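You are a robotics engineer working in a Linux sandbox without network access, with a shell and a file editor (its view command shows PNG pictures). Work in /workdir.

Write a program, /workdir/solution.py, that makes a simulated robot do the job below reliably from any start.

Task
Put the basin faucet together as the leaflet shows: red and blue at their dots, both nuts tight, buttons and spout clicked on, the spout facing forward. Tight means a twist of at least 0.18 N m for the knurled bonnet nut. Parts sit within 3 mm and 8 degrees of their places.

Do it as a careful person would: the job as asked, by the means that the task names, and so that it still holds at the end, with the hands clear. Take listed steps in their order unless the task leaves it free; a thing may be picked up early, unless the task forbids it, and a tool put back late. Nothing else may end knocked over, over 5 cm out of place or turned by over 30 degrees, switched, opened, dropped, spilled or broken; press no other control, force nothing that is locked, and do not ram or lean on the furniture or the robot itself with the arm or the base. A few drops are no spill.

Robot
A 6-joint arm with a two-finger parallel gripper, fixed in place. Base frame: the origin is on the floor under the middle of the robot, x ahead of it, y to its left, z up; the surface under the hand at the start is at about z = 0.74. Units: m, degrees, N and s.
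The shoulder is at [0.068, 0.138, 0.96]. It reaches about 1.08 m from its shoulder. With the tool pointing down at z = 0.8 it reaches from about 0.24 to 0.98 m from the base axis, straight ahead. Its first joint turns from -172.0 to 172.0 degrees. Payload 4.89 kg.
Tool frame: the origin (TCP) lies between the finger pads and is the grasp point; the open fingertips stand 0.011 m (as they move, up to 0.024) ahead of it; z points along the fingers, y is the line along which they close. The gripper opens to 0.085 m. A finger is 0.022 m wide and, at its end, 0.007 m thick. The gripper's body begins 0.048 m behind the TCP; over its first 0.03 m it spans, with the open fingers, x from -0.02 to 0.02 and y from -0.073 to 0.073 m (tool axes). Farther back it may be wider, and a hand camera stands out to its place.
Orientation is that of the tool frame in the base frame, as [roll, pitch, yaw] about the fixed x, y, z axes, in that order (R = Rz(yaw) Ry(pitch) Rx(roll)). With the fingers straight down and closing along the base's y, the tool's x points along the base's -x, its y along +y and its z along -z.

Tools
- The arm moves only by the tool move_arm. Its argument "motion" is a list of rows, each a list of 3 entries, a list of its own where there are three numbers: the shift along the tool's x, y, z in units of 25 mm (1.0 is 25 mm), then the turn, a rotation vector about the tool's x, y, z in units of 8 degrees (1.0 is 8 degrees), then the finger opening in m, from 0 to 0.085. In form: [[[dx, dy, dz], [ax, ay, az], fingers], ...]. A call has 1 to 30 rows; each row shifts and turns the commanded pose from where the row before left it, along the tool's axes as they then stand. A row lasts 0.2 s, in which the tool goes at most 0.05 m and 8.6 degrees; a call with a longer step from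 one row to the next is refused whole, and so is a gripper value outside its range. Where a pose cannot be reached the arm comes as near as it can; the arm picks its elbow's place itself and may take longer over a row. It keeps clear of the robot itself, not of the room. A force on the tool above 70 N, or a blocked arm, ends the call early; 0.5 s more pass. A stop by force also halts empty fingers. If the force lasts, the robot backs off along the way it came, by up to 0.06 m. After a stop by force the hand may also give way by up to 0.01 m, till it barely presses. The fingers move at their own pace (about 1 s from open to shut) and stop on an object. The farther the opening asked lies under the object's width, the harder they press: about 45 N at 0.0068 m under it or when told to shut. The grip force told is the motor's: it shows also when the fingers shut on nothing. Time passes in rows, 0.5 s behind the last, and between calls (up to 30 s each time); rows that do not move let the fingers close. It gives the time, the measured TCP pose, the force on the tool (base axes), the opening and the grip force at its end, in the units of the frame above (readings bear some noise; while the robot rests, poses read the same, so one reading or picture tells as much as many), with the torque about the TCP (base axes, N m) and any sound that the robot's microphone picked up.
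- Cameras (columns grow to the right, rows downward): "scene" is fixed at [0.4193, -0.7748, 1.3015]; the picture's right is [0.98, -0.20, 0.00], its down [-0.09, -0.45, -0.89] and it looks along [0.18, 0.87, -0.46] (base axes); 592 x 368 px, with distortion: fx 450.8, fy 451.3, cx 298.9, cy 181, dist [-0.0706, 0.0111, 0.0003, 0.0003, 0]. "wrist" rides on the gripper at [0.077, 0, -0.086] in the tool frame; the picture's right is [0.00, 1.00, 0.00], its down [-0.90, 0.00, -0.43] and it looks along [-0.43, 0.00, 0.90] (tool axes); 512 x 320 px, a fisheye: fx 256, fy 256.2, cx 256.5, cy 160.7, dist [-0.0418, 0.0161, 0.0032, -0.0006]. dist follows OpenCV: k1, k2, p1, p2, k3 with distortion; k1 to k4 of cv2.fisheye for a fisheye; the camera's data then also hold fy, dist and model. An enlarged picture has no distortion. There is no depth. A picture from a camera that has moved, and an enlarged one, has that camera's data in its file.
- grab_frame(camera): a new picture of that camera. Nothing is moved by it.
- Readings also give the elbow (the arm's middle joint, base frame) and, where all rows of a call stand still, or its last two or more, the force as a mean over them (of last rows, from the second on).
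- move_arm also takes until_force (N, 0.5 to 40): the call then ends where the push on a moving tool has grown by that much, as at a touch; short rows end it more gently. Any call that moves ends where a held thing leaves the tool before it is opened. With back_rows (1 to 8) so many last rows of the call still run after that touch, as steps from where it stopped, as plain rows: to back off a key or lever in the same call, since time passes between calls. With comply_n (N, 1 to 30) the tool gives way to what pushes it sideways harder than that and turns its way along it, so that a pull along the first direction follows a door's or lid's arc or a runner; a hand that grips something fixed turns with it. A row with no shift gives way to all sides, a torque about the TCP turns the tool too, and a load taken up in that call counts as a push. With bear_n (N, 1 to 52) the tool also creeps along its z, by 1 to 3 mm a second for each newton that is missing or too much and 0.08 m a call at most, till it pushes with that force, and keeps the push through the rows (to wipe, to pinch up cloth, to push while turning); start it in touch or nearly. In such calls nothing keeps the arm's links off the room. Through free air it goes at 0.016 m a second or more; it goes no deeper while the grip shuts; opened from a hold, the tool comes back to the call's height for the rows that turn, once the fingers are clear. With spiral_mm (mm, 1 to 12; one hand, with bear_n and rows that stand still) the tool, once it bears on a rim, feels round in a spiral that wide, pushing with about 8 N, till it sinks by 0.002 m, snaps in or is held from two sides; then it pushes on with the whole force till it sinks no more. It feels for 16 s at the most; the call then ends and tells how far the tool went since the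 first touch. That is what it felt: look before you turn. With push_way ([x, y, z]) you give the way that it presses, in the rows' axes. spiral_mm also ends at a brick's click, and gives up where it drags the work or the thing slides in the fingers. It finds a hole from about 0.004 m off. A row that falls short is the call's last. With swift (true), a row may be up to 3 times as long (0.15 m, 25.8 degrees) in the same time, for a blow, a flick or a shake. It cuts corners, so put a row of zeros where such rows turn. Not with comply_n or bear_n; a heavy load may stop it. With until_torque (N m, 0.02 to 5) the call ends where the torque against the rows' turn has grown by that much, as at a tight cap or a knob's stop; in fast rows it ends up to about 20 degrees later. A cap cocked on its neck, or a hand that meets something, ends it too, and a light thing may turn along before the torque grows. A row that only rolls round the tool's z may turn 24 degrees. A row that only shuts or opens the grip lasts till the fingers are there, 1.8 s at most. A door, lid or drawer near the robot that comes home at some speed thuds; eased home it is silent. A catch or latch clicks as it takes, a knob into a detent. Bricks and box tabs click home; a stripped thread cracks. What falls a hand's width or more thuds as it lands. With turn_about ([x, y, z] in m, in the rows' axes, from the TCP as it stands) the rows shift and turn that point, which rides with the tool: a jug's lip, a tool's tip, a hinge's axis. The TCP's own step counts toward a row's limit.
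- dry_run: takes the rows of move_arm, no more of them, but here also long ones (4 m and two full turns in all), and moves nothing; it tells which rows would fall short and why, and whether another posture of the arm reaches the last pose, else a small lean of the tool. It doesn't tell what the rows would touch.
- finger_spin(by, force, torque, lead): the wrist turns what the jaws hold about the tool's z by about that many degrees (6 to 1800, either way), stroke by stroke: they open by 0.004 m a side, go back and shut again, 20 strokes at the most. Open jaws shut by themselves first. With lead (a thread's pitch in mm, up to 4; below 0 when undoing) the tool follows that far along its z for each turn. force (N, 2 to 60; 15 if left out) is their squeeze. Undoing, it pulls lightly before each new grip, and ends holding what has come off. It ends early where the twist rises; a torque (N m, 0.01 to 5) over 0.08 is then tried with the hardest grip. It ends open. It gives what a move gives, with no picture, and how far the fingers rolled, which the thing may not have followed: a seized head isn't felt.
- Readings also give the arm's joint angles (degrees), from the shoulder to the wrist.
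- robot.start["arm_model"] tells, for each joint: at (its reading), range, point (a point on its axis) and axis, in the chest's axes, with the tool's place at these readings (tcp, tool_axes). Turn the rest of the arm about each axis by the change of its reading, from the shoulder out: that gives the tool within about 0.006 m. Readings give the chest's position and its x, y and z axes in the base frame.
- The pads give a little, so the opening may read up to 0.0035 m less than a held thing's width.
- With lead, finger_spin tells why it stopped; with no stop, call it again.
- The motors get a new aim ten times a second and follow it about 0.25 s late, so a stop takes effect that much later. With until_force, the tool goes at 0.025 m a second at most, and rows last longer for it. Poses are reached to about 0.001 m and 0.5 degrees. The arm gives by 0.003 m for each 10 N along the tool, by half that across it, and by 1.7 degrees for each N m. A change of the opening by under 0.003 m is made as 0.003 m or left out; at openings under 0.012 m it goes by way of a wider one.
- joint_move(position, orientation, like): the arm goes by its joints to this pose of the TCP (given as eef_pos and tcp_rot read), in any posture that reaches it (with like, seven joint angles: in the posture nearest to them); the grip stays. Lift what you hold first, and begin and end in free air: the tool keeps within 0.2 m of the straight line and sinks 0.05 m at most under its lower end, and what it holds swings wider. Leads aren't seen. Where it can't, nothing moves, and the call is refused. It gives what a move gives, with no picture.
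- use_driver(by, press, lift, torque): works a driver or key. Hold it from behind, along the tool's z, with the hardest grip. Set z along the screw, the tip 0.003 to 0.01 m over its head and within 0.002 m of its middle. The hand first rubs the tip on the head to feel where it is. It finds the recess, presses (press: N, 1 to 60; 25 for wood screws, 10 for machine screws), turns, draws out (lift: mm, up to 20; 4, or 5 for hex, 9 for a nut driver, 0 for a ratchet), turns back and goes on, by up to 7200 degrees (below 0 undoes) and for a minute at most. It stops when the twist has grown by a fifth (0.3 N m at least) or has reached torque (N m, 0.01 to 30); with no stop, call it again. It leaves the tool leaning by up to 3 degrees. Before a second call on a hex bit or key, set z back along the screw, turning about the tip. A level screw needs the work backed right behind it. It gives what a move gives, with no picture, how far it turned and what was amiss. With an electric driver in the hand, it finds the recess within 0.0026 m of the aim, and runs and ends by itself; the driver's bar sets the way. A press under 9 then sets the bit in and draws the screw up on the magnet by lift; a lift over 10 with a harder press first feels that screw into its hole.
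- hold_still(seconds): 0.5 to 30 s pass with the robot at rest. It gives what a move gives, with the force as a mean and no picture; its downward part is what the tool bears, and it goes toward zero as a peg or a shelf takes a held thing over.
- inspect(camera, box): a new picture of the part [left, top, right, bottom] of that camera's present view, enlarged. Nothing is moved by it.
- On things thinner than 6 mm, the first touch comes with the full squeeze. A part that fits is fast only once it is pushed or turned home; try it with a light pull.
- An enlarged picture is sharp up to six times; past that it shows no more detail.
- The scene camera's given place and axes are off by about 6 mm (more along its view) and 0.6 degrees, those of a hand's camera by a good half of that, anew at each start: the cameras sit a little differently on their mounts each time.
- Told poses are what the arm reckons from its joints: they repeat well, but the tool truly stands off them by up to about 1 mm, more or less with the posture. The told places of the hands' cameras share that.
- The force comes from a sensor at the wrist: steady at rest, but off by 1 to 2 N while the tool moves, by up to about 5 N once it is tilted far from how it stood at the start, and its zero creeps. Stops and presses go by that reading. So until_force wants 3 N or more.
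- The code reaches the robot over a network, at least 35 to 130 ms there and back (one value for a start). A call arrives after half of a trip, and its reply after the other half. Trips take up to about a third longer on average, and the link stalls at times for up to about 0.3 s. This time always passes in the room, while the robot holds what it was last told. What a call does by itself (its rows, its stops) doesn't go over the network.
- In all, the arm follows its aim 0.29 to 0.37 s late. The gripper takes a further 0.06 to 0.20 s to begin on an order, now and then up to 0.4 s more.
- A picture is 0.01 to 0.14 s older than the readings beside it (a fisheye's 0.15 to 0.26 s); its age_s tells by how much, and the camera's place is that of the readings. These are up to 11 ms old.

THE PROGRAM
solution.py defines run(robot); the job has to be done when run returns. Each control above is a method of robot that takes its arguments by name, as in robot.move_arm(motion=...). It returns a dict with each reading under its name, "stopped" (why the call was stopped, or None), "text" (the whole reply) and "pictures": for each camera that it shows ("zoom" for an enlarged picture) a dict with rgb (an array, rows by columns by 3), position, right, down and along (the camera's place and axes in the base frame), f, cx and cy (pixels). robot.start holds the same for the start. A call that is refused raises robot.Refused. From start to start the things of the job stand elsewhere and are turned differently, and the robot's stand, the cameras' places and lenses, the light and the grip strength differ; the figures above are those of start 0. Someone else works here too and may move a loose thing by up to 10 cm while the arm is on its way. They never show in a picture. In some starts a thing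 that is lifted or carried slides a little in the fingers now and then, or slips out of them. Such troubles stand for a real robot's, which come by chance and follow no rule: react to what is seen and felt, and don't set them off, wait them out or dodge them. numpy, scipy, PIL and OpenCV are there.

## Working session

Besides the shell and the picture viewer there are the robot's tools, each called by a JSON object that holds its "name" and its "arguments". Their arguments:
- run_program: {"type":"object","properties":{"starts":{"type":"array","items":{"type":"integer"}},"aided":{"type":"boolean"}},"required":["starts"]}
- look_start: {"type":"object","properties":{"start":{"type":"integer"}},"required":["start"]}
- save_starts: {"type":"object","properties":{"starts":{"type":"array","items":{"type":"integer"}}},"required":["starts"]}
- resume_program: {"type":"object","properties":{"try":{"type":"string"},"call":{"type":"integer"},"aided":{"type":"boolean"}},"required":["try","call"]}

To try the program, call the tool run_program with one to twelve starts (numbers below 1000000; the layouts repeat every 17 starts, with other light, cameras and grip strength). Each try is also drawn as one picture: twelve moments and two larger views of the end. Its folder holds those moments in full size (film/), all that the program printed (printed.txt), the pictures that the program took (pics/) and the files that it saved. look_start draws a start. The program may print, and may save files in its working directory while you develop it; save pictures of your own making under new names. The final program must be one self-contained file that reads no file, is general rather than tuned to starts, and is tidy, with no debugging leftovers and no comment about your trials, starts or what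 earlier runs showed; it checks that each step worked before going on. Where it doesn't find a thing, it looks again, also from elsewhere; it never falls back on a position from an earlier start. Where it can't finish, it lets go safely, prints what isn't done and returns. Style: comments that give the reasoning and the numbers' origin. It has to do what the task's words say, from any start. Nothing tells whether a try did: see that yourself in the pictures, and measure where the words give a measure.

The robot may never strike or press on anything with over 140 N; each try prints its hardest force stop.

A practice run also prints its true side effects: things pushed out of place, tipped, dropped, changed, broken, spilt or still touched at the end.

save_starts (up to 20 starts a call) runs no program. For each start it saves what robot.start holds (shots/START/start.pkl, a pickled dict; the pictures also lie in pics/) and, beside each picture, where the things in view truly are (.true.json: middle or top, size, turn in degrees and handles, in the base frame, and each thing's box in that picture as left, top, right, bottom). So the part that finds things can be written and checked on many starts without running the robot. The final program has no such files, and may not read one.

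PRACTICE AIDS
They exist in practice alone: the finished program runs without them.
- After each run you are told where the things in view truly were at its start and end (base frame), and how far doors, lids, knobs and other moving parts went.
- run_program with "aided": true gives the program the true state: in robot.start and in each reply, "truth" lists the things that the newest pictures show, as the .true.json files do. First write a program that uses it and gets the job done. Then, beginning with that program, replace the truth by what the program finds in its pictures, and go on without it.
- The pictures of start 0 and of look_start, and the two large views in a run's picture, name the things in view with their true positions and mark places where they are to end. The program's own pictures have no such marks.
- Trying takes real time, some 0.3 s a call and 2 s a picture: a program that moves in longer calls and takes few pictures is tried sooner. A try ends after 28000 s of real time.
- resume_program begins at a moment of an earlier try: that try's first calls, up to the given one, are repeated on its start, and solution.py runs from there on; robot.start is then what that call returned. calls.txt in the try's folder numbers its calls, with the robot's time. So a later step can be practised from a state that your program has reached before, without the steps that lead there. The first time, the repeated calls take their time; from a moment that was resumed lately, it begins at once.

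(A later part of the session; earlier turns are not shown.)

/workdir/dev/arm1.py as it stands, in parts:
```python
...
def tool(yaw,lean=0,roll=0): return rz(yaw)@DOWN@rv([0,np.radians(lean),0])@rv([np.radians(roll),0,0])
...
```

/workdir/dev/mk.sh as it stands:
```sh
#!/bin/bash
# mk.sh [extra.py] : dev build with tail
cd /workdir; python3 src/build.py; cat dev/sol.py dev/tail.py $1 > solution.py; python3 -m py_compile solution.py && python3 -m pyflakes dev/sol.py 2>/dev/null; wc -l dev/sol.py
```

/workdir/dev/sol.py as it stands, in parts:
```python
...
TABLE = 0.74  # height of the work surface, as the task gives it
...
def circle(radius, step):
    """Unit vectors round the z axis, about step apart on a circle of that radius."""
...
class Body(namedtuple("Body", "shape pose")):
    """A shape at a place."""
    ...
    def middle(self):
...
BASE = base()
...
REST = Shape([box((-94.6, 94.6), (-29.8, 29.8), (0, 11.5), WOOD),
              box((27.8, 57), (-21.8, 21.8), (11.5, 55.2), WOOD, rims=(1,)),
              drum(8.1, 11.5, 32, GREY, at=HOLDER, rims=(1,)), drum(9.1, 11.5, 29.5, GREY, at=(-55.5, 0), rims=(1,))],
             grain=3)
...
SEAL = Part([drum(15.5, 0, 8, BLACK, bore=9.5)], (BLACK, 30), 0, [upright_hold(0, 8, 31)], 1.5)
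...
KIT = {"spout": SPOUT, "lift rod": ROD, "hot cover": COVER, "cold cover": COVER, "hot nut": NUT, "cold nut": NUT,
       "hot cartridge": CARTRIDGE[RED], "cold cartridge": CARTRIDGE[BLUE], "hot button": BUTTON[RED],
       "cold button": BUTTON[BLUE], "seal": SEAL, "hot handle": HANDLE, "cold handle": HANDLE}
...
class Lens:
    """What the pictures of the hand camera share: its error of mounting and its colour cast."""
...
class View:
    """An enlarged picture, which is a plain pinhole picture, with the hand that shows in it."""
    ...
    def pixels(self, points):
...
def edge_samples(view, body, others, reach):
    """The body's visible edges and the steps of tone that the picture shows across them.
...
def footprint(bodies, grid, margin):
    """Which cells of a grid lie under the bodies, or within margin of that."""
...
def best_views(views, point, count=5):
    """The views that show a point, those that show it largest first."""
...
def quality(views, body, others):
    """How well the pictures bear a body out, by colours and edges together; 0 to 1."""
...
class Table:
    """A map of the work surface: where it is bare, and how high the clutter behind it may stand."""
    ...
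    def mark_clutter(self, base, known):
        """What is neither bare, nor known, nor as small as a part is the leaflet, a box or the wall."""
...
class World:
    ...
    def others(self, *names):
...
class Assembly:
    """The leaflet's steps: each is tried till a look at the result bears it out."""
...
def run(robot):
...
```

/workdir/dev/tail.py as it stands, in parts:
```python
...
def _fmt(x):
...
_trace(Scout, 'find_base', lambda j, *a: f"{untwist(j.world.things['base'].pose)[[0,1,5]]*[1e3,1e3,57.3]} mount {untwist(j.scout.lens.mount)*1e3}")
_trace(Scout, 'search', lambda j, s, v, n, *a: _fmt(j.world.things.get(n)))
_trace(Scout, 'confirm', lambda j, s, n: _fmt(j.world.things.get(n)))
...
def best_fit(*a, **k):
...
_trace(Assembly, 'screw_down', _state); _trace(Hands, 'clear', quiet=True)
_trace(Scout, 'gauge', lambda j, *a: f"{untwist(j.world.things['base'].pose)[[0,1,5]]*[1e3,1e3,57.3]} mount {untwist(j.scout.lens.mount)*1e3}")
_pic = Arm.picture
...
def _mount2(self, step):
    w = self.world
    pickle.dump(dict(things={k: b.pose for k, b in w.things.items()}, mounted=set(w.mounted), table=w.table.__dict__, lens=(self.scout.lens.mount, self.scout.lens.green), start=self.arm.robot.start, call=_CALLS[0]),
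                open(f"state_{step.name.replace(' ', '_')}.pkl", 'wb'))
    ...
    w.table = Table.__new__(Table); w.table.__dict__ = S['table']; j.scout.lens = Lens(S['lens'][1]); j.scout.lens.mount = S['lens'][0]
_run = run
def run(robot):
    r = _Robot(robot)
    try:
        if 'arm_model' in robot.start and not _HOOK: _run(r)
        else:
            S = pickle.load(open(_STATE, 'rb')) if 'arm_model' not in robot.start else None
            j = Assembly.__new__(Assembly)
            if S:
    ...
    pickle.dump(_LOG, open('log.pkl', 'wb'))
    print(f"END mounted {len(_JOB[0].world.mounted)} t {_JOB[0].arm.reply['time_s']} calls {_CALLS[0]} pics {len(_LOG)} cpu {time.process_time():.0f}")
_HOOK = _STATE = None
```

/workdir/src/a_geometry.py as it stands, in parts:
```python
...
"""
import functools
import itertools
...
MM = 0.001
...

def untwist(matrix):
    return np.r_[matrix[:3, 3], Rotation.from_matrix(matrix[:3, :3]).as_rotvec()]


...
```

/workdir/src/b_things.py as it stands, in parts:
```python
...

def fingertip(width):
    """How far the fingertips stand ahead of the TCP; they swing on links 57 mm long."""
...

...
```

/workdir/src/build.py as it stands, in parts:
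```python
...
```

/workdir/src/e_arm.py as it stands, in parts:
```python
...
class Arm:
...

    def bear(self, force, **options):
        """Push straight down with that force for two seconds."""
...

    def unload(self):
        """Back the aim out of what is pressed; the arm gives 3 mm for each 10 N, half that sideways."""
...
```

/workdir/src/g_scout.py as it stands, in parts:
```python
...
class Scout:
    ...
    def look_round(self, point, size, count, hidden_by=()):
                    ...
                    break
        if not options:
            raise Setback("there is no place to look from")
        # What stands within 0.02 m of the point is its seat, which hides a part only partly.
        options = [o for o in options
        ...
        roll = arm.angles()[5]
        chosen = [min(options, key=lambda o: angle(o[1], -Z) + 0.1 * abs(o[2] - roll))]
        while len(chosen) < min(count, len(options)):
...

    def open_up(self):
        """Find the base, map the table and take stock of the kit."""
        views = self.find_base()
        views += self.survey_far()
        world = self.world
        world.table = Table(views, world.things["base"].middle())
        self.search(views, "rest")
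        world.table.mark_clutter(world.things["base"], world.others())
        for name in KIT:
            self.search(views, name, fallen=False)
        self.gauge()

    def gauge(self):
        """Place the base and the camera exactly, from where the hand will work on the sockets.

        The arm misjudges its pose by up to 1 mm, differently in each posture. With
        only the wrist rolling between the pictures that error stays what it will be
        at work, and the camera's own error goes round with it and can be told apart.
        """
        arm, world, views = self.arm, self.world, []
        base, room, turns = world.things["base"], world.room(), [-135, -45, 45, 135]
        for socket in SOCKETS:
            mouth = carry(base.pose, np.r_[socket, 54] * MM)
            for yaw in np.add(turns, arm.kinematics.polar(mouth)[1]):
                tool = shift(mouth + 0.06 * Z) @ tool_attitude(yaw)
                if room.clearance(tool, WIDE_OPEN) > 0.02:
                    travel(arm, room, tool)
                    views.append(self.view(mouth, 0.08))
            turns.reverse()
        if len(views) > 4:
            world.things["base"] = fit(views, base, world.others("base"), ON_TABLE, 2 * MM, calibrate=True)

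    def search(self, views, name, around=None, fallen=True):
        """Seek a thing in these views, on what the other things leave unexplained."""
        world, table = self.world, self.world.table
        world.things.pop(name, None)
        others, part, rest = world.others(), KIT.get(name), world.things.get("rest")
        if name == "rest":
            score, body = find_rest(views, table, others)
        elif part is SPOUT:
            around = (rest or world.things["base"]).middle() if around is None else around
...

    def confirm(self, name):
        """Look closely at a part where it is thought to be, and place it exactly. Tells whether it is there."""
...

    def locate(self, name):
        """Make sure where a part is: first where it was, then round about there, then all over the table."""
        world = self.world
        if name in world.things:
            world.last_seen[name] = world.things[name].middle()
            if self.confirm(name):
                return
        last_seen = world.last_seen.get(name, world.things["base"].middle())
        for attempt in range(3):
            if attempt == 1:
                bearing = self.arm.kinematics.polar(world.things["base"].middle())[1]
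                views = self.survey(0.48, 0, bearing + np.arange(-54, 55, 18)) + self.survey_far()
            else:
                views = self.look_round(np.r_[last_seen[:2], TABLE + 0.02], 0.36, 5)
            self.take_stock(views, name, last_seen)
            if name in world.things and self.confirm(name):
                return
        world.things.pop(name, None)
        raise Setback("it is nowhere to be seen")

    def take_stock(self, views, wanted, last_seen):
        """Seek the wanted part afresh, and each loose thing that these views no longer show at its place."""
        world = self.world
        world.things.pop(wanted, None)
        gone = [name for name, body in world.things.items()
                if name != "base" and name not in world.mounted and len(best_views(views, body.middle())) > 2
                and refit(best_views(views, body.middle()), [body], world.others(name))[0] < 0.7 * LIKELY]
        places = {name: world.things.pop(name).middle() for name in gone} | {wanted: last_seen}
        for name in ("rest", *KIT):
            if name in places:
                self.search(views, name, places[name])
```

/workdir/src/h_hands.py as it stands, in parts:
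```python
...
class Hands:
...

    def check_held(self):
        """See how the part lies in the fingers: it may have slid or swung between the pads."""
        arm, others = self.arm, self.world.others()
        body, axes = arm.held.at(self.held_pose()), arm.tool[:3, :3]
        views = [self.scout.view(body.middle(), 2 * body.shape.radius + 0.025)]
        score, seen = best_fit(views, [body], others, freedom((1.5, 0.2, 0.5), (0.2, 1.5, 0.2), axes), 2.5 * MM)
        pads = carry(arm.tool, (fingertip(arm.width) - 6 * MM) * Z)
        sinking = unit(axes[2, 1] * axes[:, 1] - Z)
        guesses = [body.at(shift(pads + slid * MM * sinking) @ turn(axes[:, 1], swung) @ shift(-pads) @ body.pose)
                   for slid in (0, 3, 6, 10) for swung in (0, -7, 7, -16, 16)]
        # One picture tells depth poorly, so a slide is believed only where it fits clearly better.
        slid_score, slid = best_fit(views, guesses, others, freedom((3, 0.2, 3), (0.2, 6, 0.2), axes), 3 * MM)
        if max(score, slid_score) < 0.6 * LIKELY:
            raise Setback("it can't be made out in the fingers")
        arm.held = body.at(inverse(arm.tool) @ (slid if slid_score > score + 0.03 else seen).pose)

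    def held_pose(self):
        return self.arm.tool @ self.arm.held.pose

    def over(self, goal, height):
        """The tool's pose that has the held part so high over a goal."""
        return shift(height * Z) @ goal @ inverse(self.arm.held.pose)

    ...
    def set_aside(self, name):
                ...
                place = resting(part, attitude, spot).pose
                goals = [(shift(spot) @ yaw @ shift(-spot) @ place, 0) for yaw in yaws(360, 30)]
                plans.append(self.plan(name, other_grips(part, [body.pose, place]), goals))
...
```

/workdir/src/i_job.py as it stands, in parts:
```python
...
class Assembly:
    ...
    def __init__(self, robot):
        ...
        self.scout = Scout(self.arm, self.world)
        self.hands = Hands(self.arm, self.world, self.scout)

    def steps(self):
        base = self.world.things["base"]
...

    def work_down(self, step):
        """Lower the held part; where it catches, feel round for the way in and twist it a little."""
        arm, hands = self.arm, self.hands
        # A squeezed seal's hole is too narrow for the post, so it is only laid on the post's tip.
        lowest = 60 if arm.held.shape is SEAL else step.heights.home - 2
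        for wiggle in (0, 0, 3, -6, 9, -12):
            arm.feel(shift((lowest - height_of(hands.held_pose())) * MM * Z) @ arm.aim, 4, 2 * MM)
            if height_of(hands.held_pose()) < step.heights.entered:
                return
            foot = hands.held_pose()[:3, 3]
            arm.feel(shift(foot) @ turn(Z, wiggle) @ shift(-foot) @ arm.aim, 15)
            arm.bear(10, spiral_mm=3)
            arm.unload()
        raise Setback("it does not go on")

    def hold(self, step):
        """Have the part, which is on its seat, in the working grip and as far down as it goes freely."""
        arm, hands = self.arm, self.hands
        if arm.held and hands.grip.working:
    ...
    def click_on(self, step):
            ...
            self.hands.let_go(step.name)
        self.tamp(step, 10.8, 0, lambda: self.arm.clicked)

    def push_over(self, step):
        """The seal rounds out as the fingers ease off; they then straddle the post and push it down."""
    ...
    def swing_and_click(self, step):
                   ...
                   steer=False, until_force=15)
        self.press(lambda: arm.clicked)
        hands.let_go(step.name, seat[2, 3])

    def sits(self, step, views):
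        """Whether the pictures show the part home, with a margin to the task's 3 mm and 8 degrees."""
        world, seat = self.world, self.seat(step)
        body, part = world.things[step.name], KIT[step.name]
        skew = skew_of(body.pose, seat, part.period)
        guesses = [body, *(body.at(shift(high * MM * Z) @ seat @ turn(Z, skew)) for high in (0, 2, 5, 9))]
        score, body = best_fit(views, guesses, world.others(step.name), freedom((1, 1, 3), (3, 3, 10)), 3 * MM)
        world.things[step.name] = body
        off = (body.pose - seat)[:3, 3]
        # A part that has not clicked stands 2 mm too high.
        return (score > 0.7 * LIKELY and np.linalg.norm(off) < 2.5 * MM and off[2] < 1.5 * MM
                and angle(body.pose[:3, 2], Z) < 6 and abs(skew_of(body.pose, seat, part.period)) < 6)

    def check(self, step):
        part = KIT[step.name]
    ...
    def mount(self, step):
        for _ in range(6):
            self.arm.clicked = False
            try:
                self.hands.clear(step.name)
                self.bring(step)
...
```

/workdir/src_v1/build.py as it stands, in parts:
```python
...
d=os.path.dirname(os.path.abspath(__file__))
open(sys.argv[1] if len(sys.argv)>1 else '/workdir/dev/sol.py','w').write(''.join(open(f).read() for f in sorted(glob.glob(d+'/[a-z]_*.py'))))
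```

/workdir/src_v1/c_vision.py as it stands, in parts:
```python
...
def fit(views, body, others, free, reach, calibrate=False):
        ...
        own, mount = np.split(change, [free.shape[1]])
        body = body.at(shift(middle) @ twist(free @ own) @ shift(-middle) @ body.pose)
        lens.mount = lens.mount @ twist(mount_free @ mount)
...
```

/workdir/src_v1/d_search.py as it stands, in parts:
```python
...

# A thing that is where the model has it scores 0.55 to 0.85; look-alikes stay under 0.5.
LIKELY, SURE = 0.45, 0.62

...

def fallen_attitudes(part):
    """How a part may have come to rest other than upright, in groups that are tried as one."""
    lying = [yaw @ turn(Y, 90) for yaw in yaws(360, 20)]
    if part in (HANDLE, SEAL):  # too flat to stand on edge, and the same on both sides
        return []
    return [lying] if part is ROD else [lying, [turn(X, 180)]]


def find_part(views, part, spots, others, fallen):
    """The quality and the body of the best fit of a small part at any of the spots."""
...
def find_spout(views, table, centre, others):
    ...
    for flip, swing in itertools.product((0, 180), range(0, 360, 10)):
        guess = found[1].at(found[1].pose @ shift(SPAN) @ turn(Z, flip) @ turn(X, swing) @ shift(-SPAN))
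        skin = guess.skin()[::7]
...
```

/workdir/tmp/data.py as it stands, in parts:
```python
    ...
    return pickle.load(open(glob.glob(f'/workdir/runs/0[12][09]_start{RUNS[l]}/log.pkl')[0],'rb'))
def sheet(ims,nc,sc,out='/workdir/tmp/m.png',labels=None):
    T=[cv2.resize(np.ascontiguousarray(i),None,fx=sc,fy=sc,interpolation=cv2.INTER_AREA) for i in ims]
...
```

```bash
cd /workdir; cat > tmp/lib.py <<'E'
import sys, pickle, os, subprocess
subprocess.run(['python3','/workdir/src/build.py'])
exec(open('/workdir/dev/sol.py').read())
np.set_printoptions(precision=2, suppress=True, linewidth=200)
def shape_of(n): return {'base': BASE, 'rest': REST}.get(n) or KIT[n]
class FakeRobot:
    def __init__(s, start): s.start = start
    class Refused(Exception): pass
def load_state(run, step):
    S = pickle.load(open(f"/workdir/runs/{run}/state_{step.replace(' ','_')}.pkl", 'rb'))
    j = Assembly(FakeRobot(S['start'])); w = j.world
    w.things = {k: Body(shape_of(k), p) for k, p in S['things'].items()}; w.mounted = S['mounted']
    w.table = Table.__new__(Table); w.table.__dict__ = S['table']; j.scout.lens = Lens(S['lens'][1]); j.scout.lens.mount = S['lens'][0]
    return j
def load_log(run):
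    L = pickle.load(open(f"/workdir/runs/{run}/log.pkl", 'rb'))
    return L
def view_of(e, lens=None):
    if lens is None:
        lens = Lens(e['lens'][1]); lens.mount = e['lens'][0]
    return View(dict(e, rgb=cv2.imdecode(e['rgb'], 1)), lens, e['tool'], e['w'])
def things_of(e): return {k: Body(shape_of(k), p) for k, p in e['things'].items()}
def drawn(e, bodies=(), v=None, colour=(255,0,255), size=400):
    img = cv2.imdecode(e['rgb'], 1).copy(); v = v or view_of(e)
    for b in bodies:
        p = edge_samples(v, b, [], 1e-3)[0]
        for x, y in v.pixels(p): cv2.circle(img, (int(round(x)), int(round(y))), 0, colour, -1)
    return cv2.resize(img, (size, size), interpolation=cv2.INTER_AREA)
def sheet(imgs, cols=4, out='/workdir/tmp/m.png'):
    imgs = list(imgs); imgs += [imgs[0]*0]*(-len(imgs) % cols)
    cv2.imwrite(out, np.vstack([np.hstack(imgs[i:i+cols]) for i in range(0, len(imgs), cols)])[..., ::-1])
def table_map(j, size=600):
    t = j.world.table; img = np.zeros((*t.bare.shape, 3), np.uint8)
    img[..., 1] = 90*t.bare + 60*t.top; img[..., 0] = (t.rise/0.3*200 + 55*(t.rise > 0)); img[..., 2] = 255*footprint(j.world.others(), t.grid, 0.001)
    return cv2.resize(img[::-1], (size, size), interpolation=cv2.INTER_NEAREST)
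E
cat > tmp/a.py <<'E'
exec(open('/workdir/tmp/lib.py').read())
ims=[table_map(load_state(f'022_start{s}','hot cartridge'),500) for s in (0,1,7,12)]
sheet(ims,2)
j=load_state('022_start0','cold handle'); print({k:(b.middle()*1e3).round() for k,b in j.world.things.items()})
E
python3 tmp/a.py; grep search runs/022_start0/printed.txt | cut -c1-140
```

```text
{'base': array([654., 210., 770.]), 'rest': array([795., 382., 768.]), 'spout': array([723., 479., 766.]), 'lift rod': array([760., 458., 793.]), 'hot button': array([563., 430., 745.]), 'cold button': array([811., 126., 745.]), 'seal': array([ 854., -131.,  744.]), 'cold handle': array([981., 993., 748.]), 'hot cartridge': array([634., 308., 804.]), 'cold cartridge': array([674., 112., 804.]), 'hot nut': array([635., 308., 792.]), 'cold nut': array([675., 112., 791.]), 'hot cover': array([635., 308., 790.]), 'cold cover': array([675., 112., 790.]), 'hot handle': array([635., 308., 820.])}
  99.5 #63 p21 search:rest ->  <rest [795.31 382.33  27.6 ] up1.00 yaw-65 err[ 0.3 -0.7 -0.4]>
  99.5 #63 p21 search:spout ->  <spout [722.58 478.6   25.64] up0.27 yaw88 err[-110.4  163.6  -33.4]>
  99.5 #63 p21 search:lift rod ->  <rod [759.64 457.83  52.65] up1.00 yaw-65 err[-0.4 -1.2 -0.4]>
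  99.5 #63 p21 search:hot cover ->  <cover [ 836.83 -280.46   20.1 ] up1.00 yaw-0 err[-0.2  0.5  0.1]>
  99.5 #63 p21 search:cold cover ->  <cover [659.92 693.46  20.1 ] up1.00 yaw0 err[-1.1 -1.5  0.1]>
  99.5 #63 p21 search:hot nut ->  <nut [724.85  -2.47   7.7 ] up1.00 yaw0 err[ 0.9  0.5 -0.3]>
  99.5 #63 p21 search:cold nut ->  <nut [490.21 527.4    7.7 ] up1.00 yaw0 err[ 0.2  0.4 -0.3]>
  99.5 #63 p21 search:hot cartridge ->  <cartridge [763.21 181.46  30.  ] up1.00 yaw85 err[ 0.2  0.5 -0. ]>
  99.5 #63 p21 search:cold cartridge ->  <cartridge [431.87 443.72  30.  ] up1.00 yaw8 err[-0.1 -0.3 -0. ]>
  99.5 #63 p21 search:hot button ->  <button [562.84 430.07   5.4 ] up1.00 yaw0 err[-0.2  0.1 -0.6]>
  99.5 #63 p21 search:cold button ->  <button [811.36 126.27   5.4 ] up1.00 yaw-0 err[-0.6  0.3 -0.6]>
  99.5 #63 p21 search:seal ->  <seal [ 853.94 -130.96    4.  ] up1.00 yaw0 err[-0.1  0.  -0. ]>
  99.5 #63 p21 search:hot handle ->  <handle [ 774.89 -133.59    7.7 ] up1.00 yaw6 err[ 0.9  0.4 -0.3]>
  99.5 #63 p21 search:cold handle ->  <handle [981.21 993.29   7.7 ] up1.00 yaw47 err[279.2 471.3  -0.3]>
```

View /workdir/tmp/m.png

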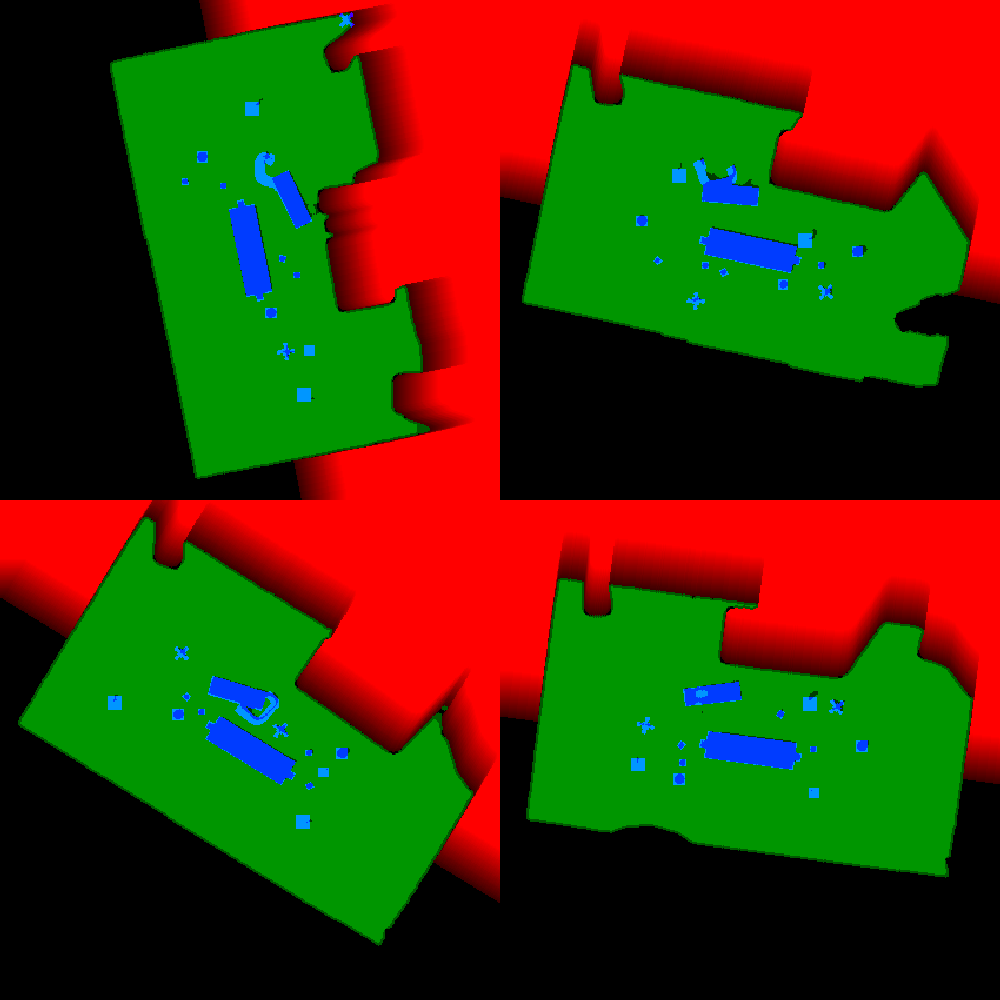

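```bash
cd /workdir; cat > tmp/b.py <<'E'
exec(open('/workdir/tmp/lib.py').read())
for s in sys.argv[1:]:
    run=f'022_start{s}'; L=load_log(run); j=load_state(run,'hot cartridge'); w=j.world
    g=[e for e in L if e['ctx'] and e['ctx'][0].startswith('gauge')][0]
    lens=Lens(g['lens'][1]); lens.mount=g['lens'][0]
    views=[view_of(e,lens) for e in L[:24] if abs(e['tool'][2,3]-TABLE-0.33)<0.003 and e['f']<600 and not (e['ctx'] and e['ctx'][0].startswith('gauge'))]
    out=[]
    for n,b in w.things.items():
        out.append(f"{n}:{quality(best_views(views,b.middle()),b,w.others(n)):.2f}")
    print(s,len(views),' '.join(out))
    if s=='0':
        p=np.array([.833,.315,.80]); vs=best_views(views,p,8); ims=[]
        for e in L[:24]:
            v=view_of(e,lens)
            if any(np.allclose(v.told,u.told) for u in vs):
                x,y=v.pixels(p).astype(int); im=cv2.copyMakeBorder(cv2.imdecode(e['rgb'],1),150,150,150,150,0)[y:y+300,x:x+300]; ims.append(im)
        sheet(ims,4)
E
python3 tmp/b.py 0 1 7 12
```

```text
0 14 base:0.65 rest:0.68 spout:0.35 lift rod:0.56 hot cover:0.69 cold cover:0.67 hot nut:0.69 cold nut:0.67 hot cartridge:0.48 cold cartridge:0.53 hot button:0.66 cold button:0.71 seal:0.65 hot handle:0.71 cold handle:0.36
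1 12 base:0.69 rest:0.75 spout:0.73 lift rod:0.68 hot cover:0.76 cold cover:0.72 hot nut:0.84 cold nut:0.81 hot cartridge:0.64 cold cartridge:0.63 hot button:0.69 cold button:0.79 seal:0.76 hot handle:0.72 cold handle:0.74
7 13 base:0.69 rest:0.76 spout:0.73 lift rod:0.67 hot cover:0.70 cold cover:0.70 hot nut:0.76 cold nut:0.70 hot cartridge:0.58 cold cartridge:0.56 hot button:0.67 cold button:0.74 seal:0.68 hot handle:0.73 cold handle:0.73
12 11 base:0.68 rest:0.69 lift rod:0.49 hot cover:0.71 cold cover:0.70 hot nut:0.76 cold nut:0.76 hot cartridge:0.58 cold cartridge:0.59 hot button:0.67 cold button:0.80 seal:0.73 hot handle:0.74 cold handle:0.71
```

```bash
cd /workdir; cat > tmp/c.py <<'E'
exec(open('/workdir/tmp/lib.py').read())
ims=[]
for s in (1,7,12):
    L=load_log(f'022_start{s}')
    H=[e for e in L if e['ctx'] and e['ctx'][-1].startswith('check_held') and 'seal' not in e['things'] and e['w']<0.026 and e['w']>0.02 and 'spout' in e['things'] or (e['ctx'] and e['ctx'][-1].startswith('check_held') and 'seal' not in e['things'] and s==12)]
    for e in H[:1]:
        ims.append(drawn(e,[Body(SEAL,e['tool']@e['held'])],size=330)); print(s,e['w'],e['t'])
L=load_log('022_start1')
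E=[e for e in L if e['t']>1225 and e['ctx'] and 'confirm' in e['ctx'][0]]
ims+=[drawn(e,size=330) for e in E[2:5]]
sheet(ims,3)
E
python3 tmp/c.py
```

```text
1 0.025 1182.5
7 0.024 1362.1
12 0.023 1294.2
```

View /workdir/tmp/m.png

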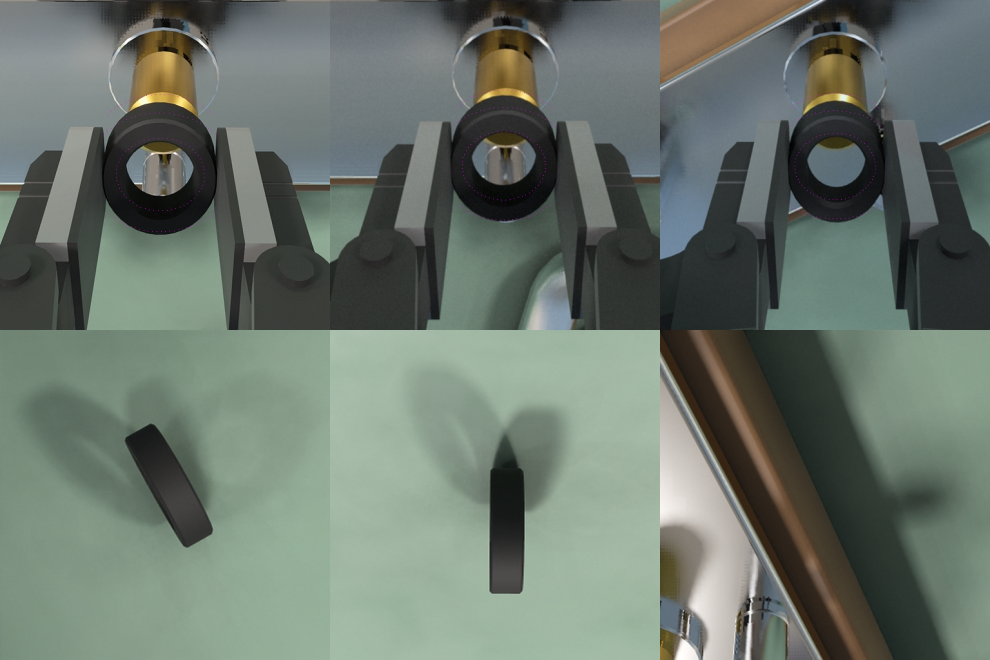

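```bash
cd /workdir; cat > tmp/ed.py <<'E'
def sub(f, a, b, n=1):
    f='/workdir/'+f; s=open(f).read(); assert s.count(a)>=1, (f,a); open(f,'w').write(s.replace(a,b) if n==0 else s.replace(a,b,n))
def cut(f, a, b, new):
    f='/workdir/'+f; s=open(f).read(); i=s.index(a); j=s.index(b,i) if b else len(s); open(f,'w').write(s[:i]+new+s[j:])
E
python3 - <<'E'
exec(open('/workdir/tmp/ed.py').read())
sub('src/a_geometry.py','''def untwist(matrix):''','''def about(point, motion):
    """A turn carried out about a point instead of the origin."""
    return shift(point) @ motion @ shift(-point)


def untwist(matrix):''')
sub('src/c_vision.py','shift(middle) @ twist(free @ own) @ shift(-middle) @ body.pose','about(middle, twist(free @ own)) @ body.pose')
sub('src/d_search.py','found[1].pose @ shift(SPAN) @ turn(Z, flip) @ turn(X, swing) @ shift(-SPAN)','found[1].pose @ about(SPAN, turn(Z, flip) @ turn(X, swing))')
sub('src/h_hands.py','shift(spot) @ yaw @ shift(-spot) @ place','about(spot, yaw) @ place')
sub('src/b_things.py','''def fingertip(width):''','''def squeezed_seal(closing):
    """The seal as it looks between pads that close along this direction: 24 mm wide, but as long as before."""
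    return Shape([drum(12, 0, 8, BLACK, at=side * np.cross(closing, Z)[:2], bore=6) for side in (-3.5, 3.5)])


def fingertip(width):''')
cut('src/d_search.py','def fallen_attitudes(','def find_part(','''def fallen_attitudes(part):
    """How a part may have come to rest other than upright, in groups that are tried as one."""
    lying = [yaw @ turn(Y, 90) @ turn(Z, 45) for yaw in yaws(360, 20)]
    return [lying, [turn(X, 180)]] if part in (NUT, COVER, *BUTTON.values()) else [lying]


''')
cut('src/g_scout.py','        if not options:\n            raise','        # What stands within','')
sub('src/g_scout.py','''        chosen = [min(options, key=lambda o: angle(o[1], -Z) + 0.1 * abs(o[2] - roll))]''','''        chosen = sorted(options, key=lambda o: angle(o[1], -Z) + 0.1 * abs(o[2] - roll))[:1]''')
cut('src/g_scout.py','    def open_up(','    def confirm(','''    def open_up(self):
        """Find the base, map the table and take stock of the kit."""
        world = self.world
        views = self.find_base()
        views += self.survey_far()
        world.table = Table(views, world.things["base"].middle())
        self.search(views, "rest")
        world.table.mark_clutter(world.things["base"], world.others())
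        # The spout is hard to see against the leaflet and is the worst obstacle, so it gets more views.
        world.last_seen["spout"] = world.things.get("rest", world.things["base"]).middle()
        views += self.look_round(world.last_seen["spout"], 0.4, 5)
        doubtful = self.search_all(views, KIT)
        for name in doubtful:
            with contextlib.suppress(Setback):  # it is sought again when its turn comes
                self.locate(name)

    def search_all(self, views, names):
        """Seek these things and return those that remain in doubt.

        One piece of chrome is easily taken for another. So the clear finds come
        first: they explain patches that the others might be drawn to.
        """
        for least in (SURE, FAINT):
            missing = [name for name in names if name not in self.world.things]
            scores = {name: self.search(views, name, least) for name in missing if name != "spout" or least < SURE}
        return [name for name, score in scores.items() if score < (SURE if name == "spout" else LIKELY)]

    def search(self, views, name, least=FAINT):
        """Seek a thing on what the others leave unexplained, and note it if its quality is the least asked."""
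        world, table = self.world, self.world.table
        others, part, rest = world.others(), KIT.get(name), world.things.get("rest")
        if name == "rest":
            score, body = find_rest(views, table, others)
        elif part is SPOUT:
            score, body = find_spout(views, table, world.last_seen[name], others)
        else:
            fallen = name in world.last_seen
            reach = np.linalg.norm((table.grid - world.kinematics.shoulder)[..., :2], axis=-1)
            free = table.top & (reach < 1.15) & ~footprint(others, table.grid, 0.002)
            spots = patches(views, table.grid + min(1.5 * part.middle[2], 0.02 if fallen else 0.04) * Z,
                            part.mark, part.size, free, 4)
            score, body = find_part(views, part, spots, others, fallen)
            if part is ROD and rest:
                in_holder = refit(views, [Body(ROD, rest.pose @ shift(np.r_[HOLDER, 12] * MM))], others)
                score, body = max((score, body), in_holder, key=lambda result: result[0])
        if score > least:
            world.things[name] = body
        return score

''')
cut('src/g_scout.py','    def locate(',None,'''    def locate(self, name):
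        """Make sure where a part is: first where it was, then round about there, then all over the table."""
        world = self.world
        if name in world.things:
            world.last_seen[name] = world.things[name].middle()
            if self.confirm(name):
                return
        base = world.things["base"].middle()
        last_seen = world.last_seen.setdefault(name, base)
        for attempt in range(3):
            world.things.pop(name, None)
            if attempt == 1:
                bearing = self.arm.kinematics.polar(base)[1]
                views = self.survey(0.48, 0, bearing + np.arange(-54, 55, 18)) + self.survey_far()
            else:
                views = self.look_round(np.r_[last_seen[:2], TABLE + 0.02], 0.36, 5)
            self.search_all(views, [*self.forget_moved(views), name])
            if name in world.things and self.confirm(name):
                return
        world.things.pop(name, None)
        raise Setback("it is nowhere to be seen")

    def forget_moved(self, views):
        """Drop the loose things that these views no longer show at their places, and return their names."""
        world, moved = self.world, []
        for name, body in world.things.items():
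            near = best_views(views, body.middle())
            if name != "base" and name not in world.mounted and len(near) > 2:
                moved += [name] * bool(refit(near, [body], world.others(name))[0] < FAINT)
        world.last_seen.update((name, world.things.pop(name).middle()) for name in moved)
        return moved
''')
sub('src/a_geometry.py','import functools','import contextlib\nimport functools')
sub('src/d_search.py','''# A thing that is where the model has it scores 0.55 to 0.85; look-alikes stay under 0.5.
LIKELY, SURE = 0.45, 0.62''','''# A thing that is where the model has it scores 0.5 to 0.9, and look-alikes stay under 0.5. Wide
# views show small parts poorly, so there even a faint likeness is worth a closer look.
FAINT, LIKELY, SURE = 0.31, 0.45, 0.6''')
sub('src/i_job.py','0.7 * LIKELY','FAINT')
cut('src/h_hands.py','    def check_held(','    def held_pose(','''    def check_held(self):
        """See how the part lies in the fingers: it may have slid or swung between the pads."""
        arm, others, axes = self.arm, self.world.others(), self.arm.tool[:3, :3]
        shape = squeezed_seal(arm.held.pose[1, :3]) if arm.held.shape is SEAL else arm.held.shape
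        body = Body(shape, self.held_pose())
        views = [self.scout.view(body.middle(), 2 * shape.radius + 0.025)]
        score, seen = best_fit(views, [body], others, freedom((0.3, 0, 0), (0, 0, 0), axes), 1.5 * MM)
        pads = carry(arm.tool, (fingertip(arm.width) - 6 * MM) * Z)
        sinking = unit(axes[2, 1] * axes[:, 1] - Z)
        guesses = [body.at(shift(slid * MM * sinking) @ about(pads, turn(axes[:, 1], swung)) @ body.pose)
                   for slid in (0, 3, 6, 10) for swung in (0, -7, 7, -16, 16)]
        slid_score, slid = best_fit(views, guesses, others, freedom((3, 0.2, 3), (0.2, 6, 0.2), axes), 3 * MM)
        if max(score, slid_score) < 0.8 * FAINT:
            raise Setback("it can't be made out in the fingers")
        # One picture misjudges depth by 1 mm and tilt by 2 degrees, so only more than that is believed.
        change = untwist(inverse(seen.pose) @ slid.pose)
        if slid_score > score + 0.03 and (np.linalg.norm(slid.middle() - seen.middle()) > 1.5 * MM
                                          or np.linalg.norm(change[3:]) > np.radians(3.5)):
            seen = slid
        arm.held = arm.held.at(inverse(arm.tool) @ seen.pose)

''')
cut('src/i_job.py','    def work_down(','    def hold(','''    def work_down(self, step):
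        """Lower the held part. Where it catches, feel round for the way in; where it wedges, rock it."""
        arm, hands = self.arm, self.hands
        # A squeezed seal's hole is too narrow for the post, so it is only set on the post's tip.
        lowest = 59 if arm.held.shape is SEAL else step.heights.home - 2
        for rocking in (0, 0, 2, 0, 3, 0, None):
            arm.feel(shift((lowest - height_of(hands.held_pose())) * MM * Z) @ arm.aim, 4, 2 * MM)
            if height_of(hands.held_pose()) < step.heights.entered:
                return
            if rocking == 0:
                arm.bear(10, spiral_mm=3)
            elif rocking:
                turns = [turn(axis, side * rocking) for side in (1, -1) for axis in (X, Y, 1.5 * Z)] + [np.eye(4)]
                arm.bear(12, [about(hands.held_pose()[:3, 3], rock) @ arm.aim for rock in turns for _ in range(3)])
            arm.unload()
        raise Setback("it does not go on")

''')
cut('src/e_arm.py','    def bear(','    def unload(','''    def bear(self, force, poses=None, **options):
        """Push straight down with that force, for two seconds or while going through the poses."""
        self.follow(poses or [self.aim] * 10, bear_n=force, push_way=(-self.aim[2, :3]).tolist(), **options)

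''')
cut('src/i_job.py','''        foot = hands.held_pose()[:3, 3]
        skew =''','''        self.press(lambda: arm.clicked)''','''        # It hangs a little askew on its post, too, which would jam it.
        now = hands.held_pose()
        goal = pose(seat[:3, :3], np.r_[seat[:2, 3], now[2, 3]])
        arm.follow(paced(lambda share: blend(now, goal, share) @ inverse(now) @ arm.aim, 2 * MM),
                   steer=False, until_force=25)
''')
cut('src/i_job.py','''        off = (body.pose - seat)[:3, 3]''','''    def check(''','''        return (score > FAINT and np.linalg.norm((body.pose - seat)[:3, 3]) < 2.7 * MM
                and angle(body.pose[:3, 2], Z) < 6 and abs(skew_of(body.pose, seat, part.period)) < 6)

''')
sub('src/i_job.py','''        self.tamp(step, 10.8, 0, lambda: self.arm.clicked)
''','''        self.tamp(step, 10.8, 0, lambda: self.arm.clicked)
        self.demand_click(step)
''')
sub('src/i_job.py','''        hands.let_go(step.name, seat[2, 3])
''','''        hands.let_go(step.name, seat[2, 3])
        self.demand_click(step)

    def demand_click(self, step):
        """A click moves a part by only 2 mm, too little to be sure of by eye, so it has to be heard once."""
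        if not self.arm.clicked and step.name not in self.clicked:
            raise Setback("it has not clicked")
        self.clicked.add(step.name)
''')
sub('src/i_job.py','''        self.hands = Hands(self.arm, self.world, self.scout)
''','''        self.hands = Hands(self.arm, self.world, self.scout)
        self.clicked = set()
''')
cut('dev/tail.py',"_trace(Scout, 'gauge'","_pic =","")
sub('dev/tail.py',"lambda j, s, v, n, *a: _fmt(j.world.things.get(n))","lambda j, s, v, n, *a: _fmt(j.world.things.get(n))")
sub('dev/tail.py',"dict(things={k: b.pose for k, b in w.things.items()}, mounted","dict(last_seen=dict(w.last_seen), things={k: b.pose for k, b in w.things.items()}, mounted")
sub('dev/tail.py',"w.mounted = S['mounted']","w.mounted = S['mounted']; w.last_seen = S.get('last_seen', {})")
sub('dev/tail.py','''    print(f"END mounted''','''    print(('.' * 99 + '\\n') * 30, end=''); print('; '.join(_SAID)[-500:])
    print(f"END mounted''')
sub('dev/tail.py','''_run = run
''','''_run = run
import builtins
_SAID = []
def print(*a, **k):
    t = ' '.join(map(str, a))
    if (t.startswith('The ') and not t.endswith('is on.')) or t.startswith('Stopped') or t.startswith('Traceback'): _SAID.append(t[-110:])
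    builtins.print(*a, **k)
''')
E
sed -i "s/print(('.' \* 99 + '\\\\n') \* 30, end='')/print(' ' * 3000)/" dev/tail.py; grep -n "3000" dev/tail.py; dev/mk.sh
```

```text
112:    print(' ' * 3000); print('; '.join(_SAID)[-500:])
1831 dev/sol.py
```

```bash
cd /workdir; python3 - <<'E'
exec(open('/workdir/tmp/ed.py').read())
cut('src/i_job.py','    def demand_click(','    def sits(','''    def demand_click(self, step):
        """A click moves a part by only 2 mm, too little to be sure of by eye, so a silent one gets a second go."""
        if self.arm.clicked:
            return
        if step.name not in self.silent:
            self.silent.add(step.name)
            raise Setback("it has not clicked")
        print(f"No click was heard from the {step.name}, though it was pressed twice with all force.")

''')
sub('src/i_job.py','self.clicked = set()','self.silent = set()')
sub('src/i_job.py','''        for _ in range(6):
            self.arm.clicked = False
''','''        self.arm.clicked = False
        for _ in range(6):
''')
E
dev/mk.sh
```

```text
1834 dev/sol.py
```

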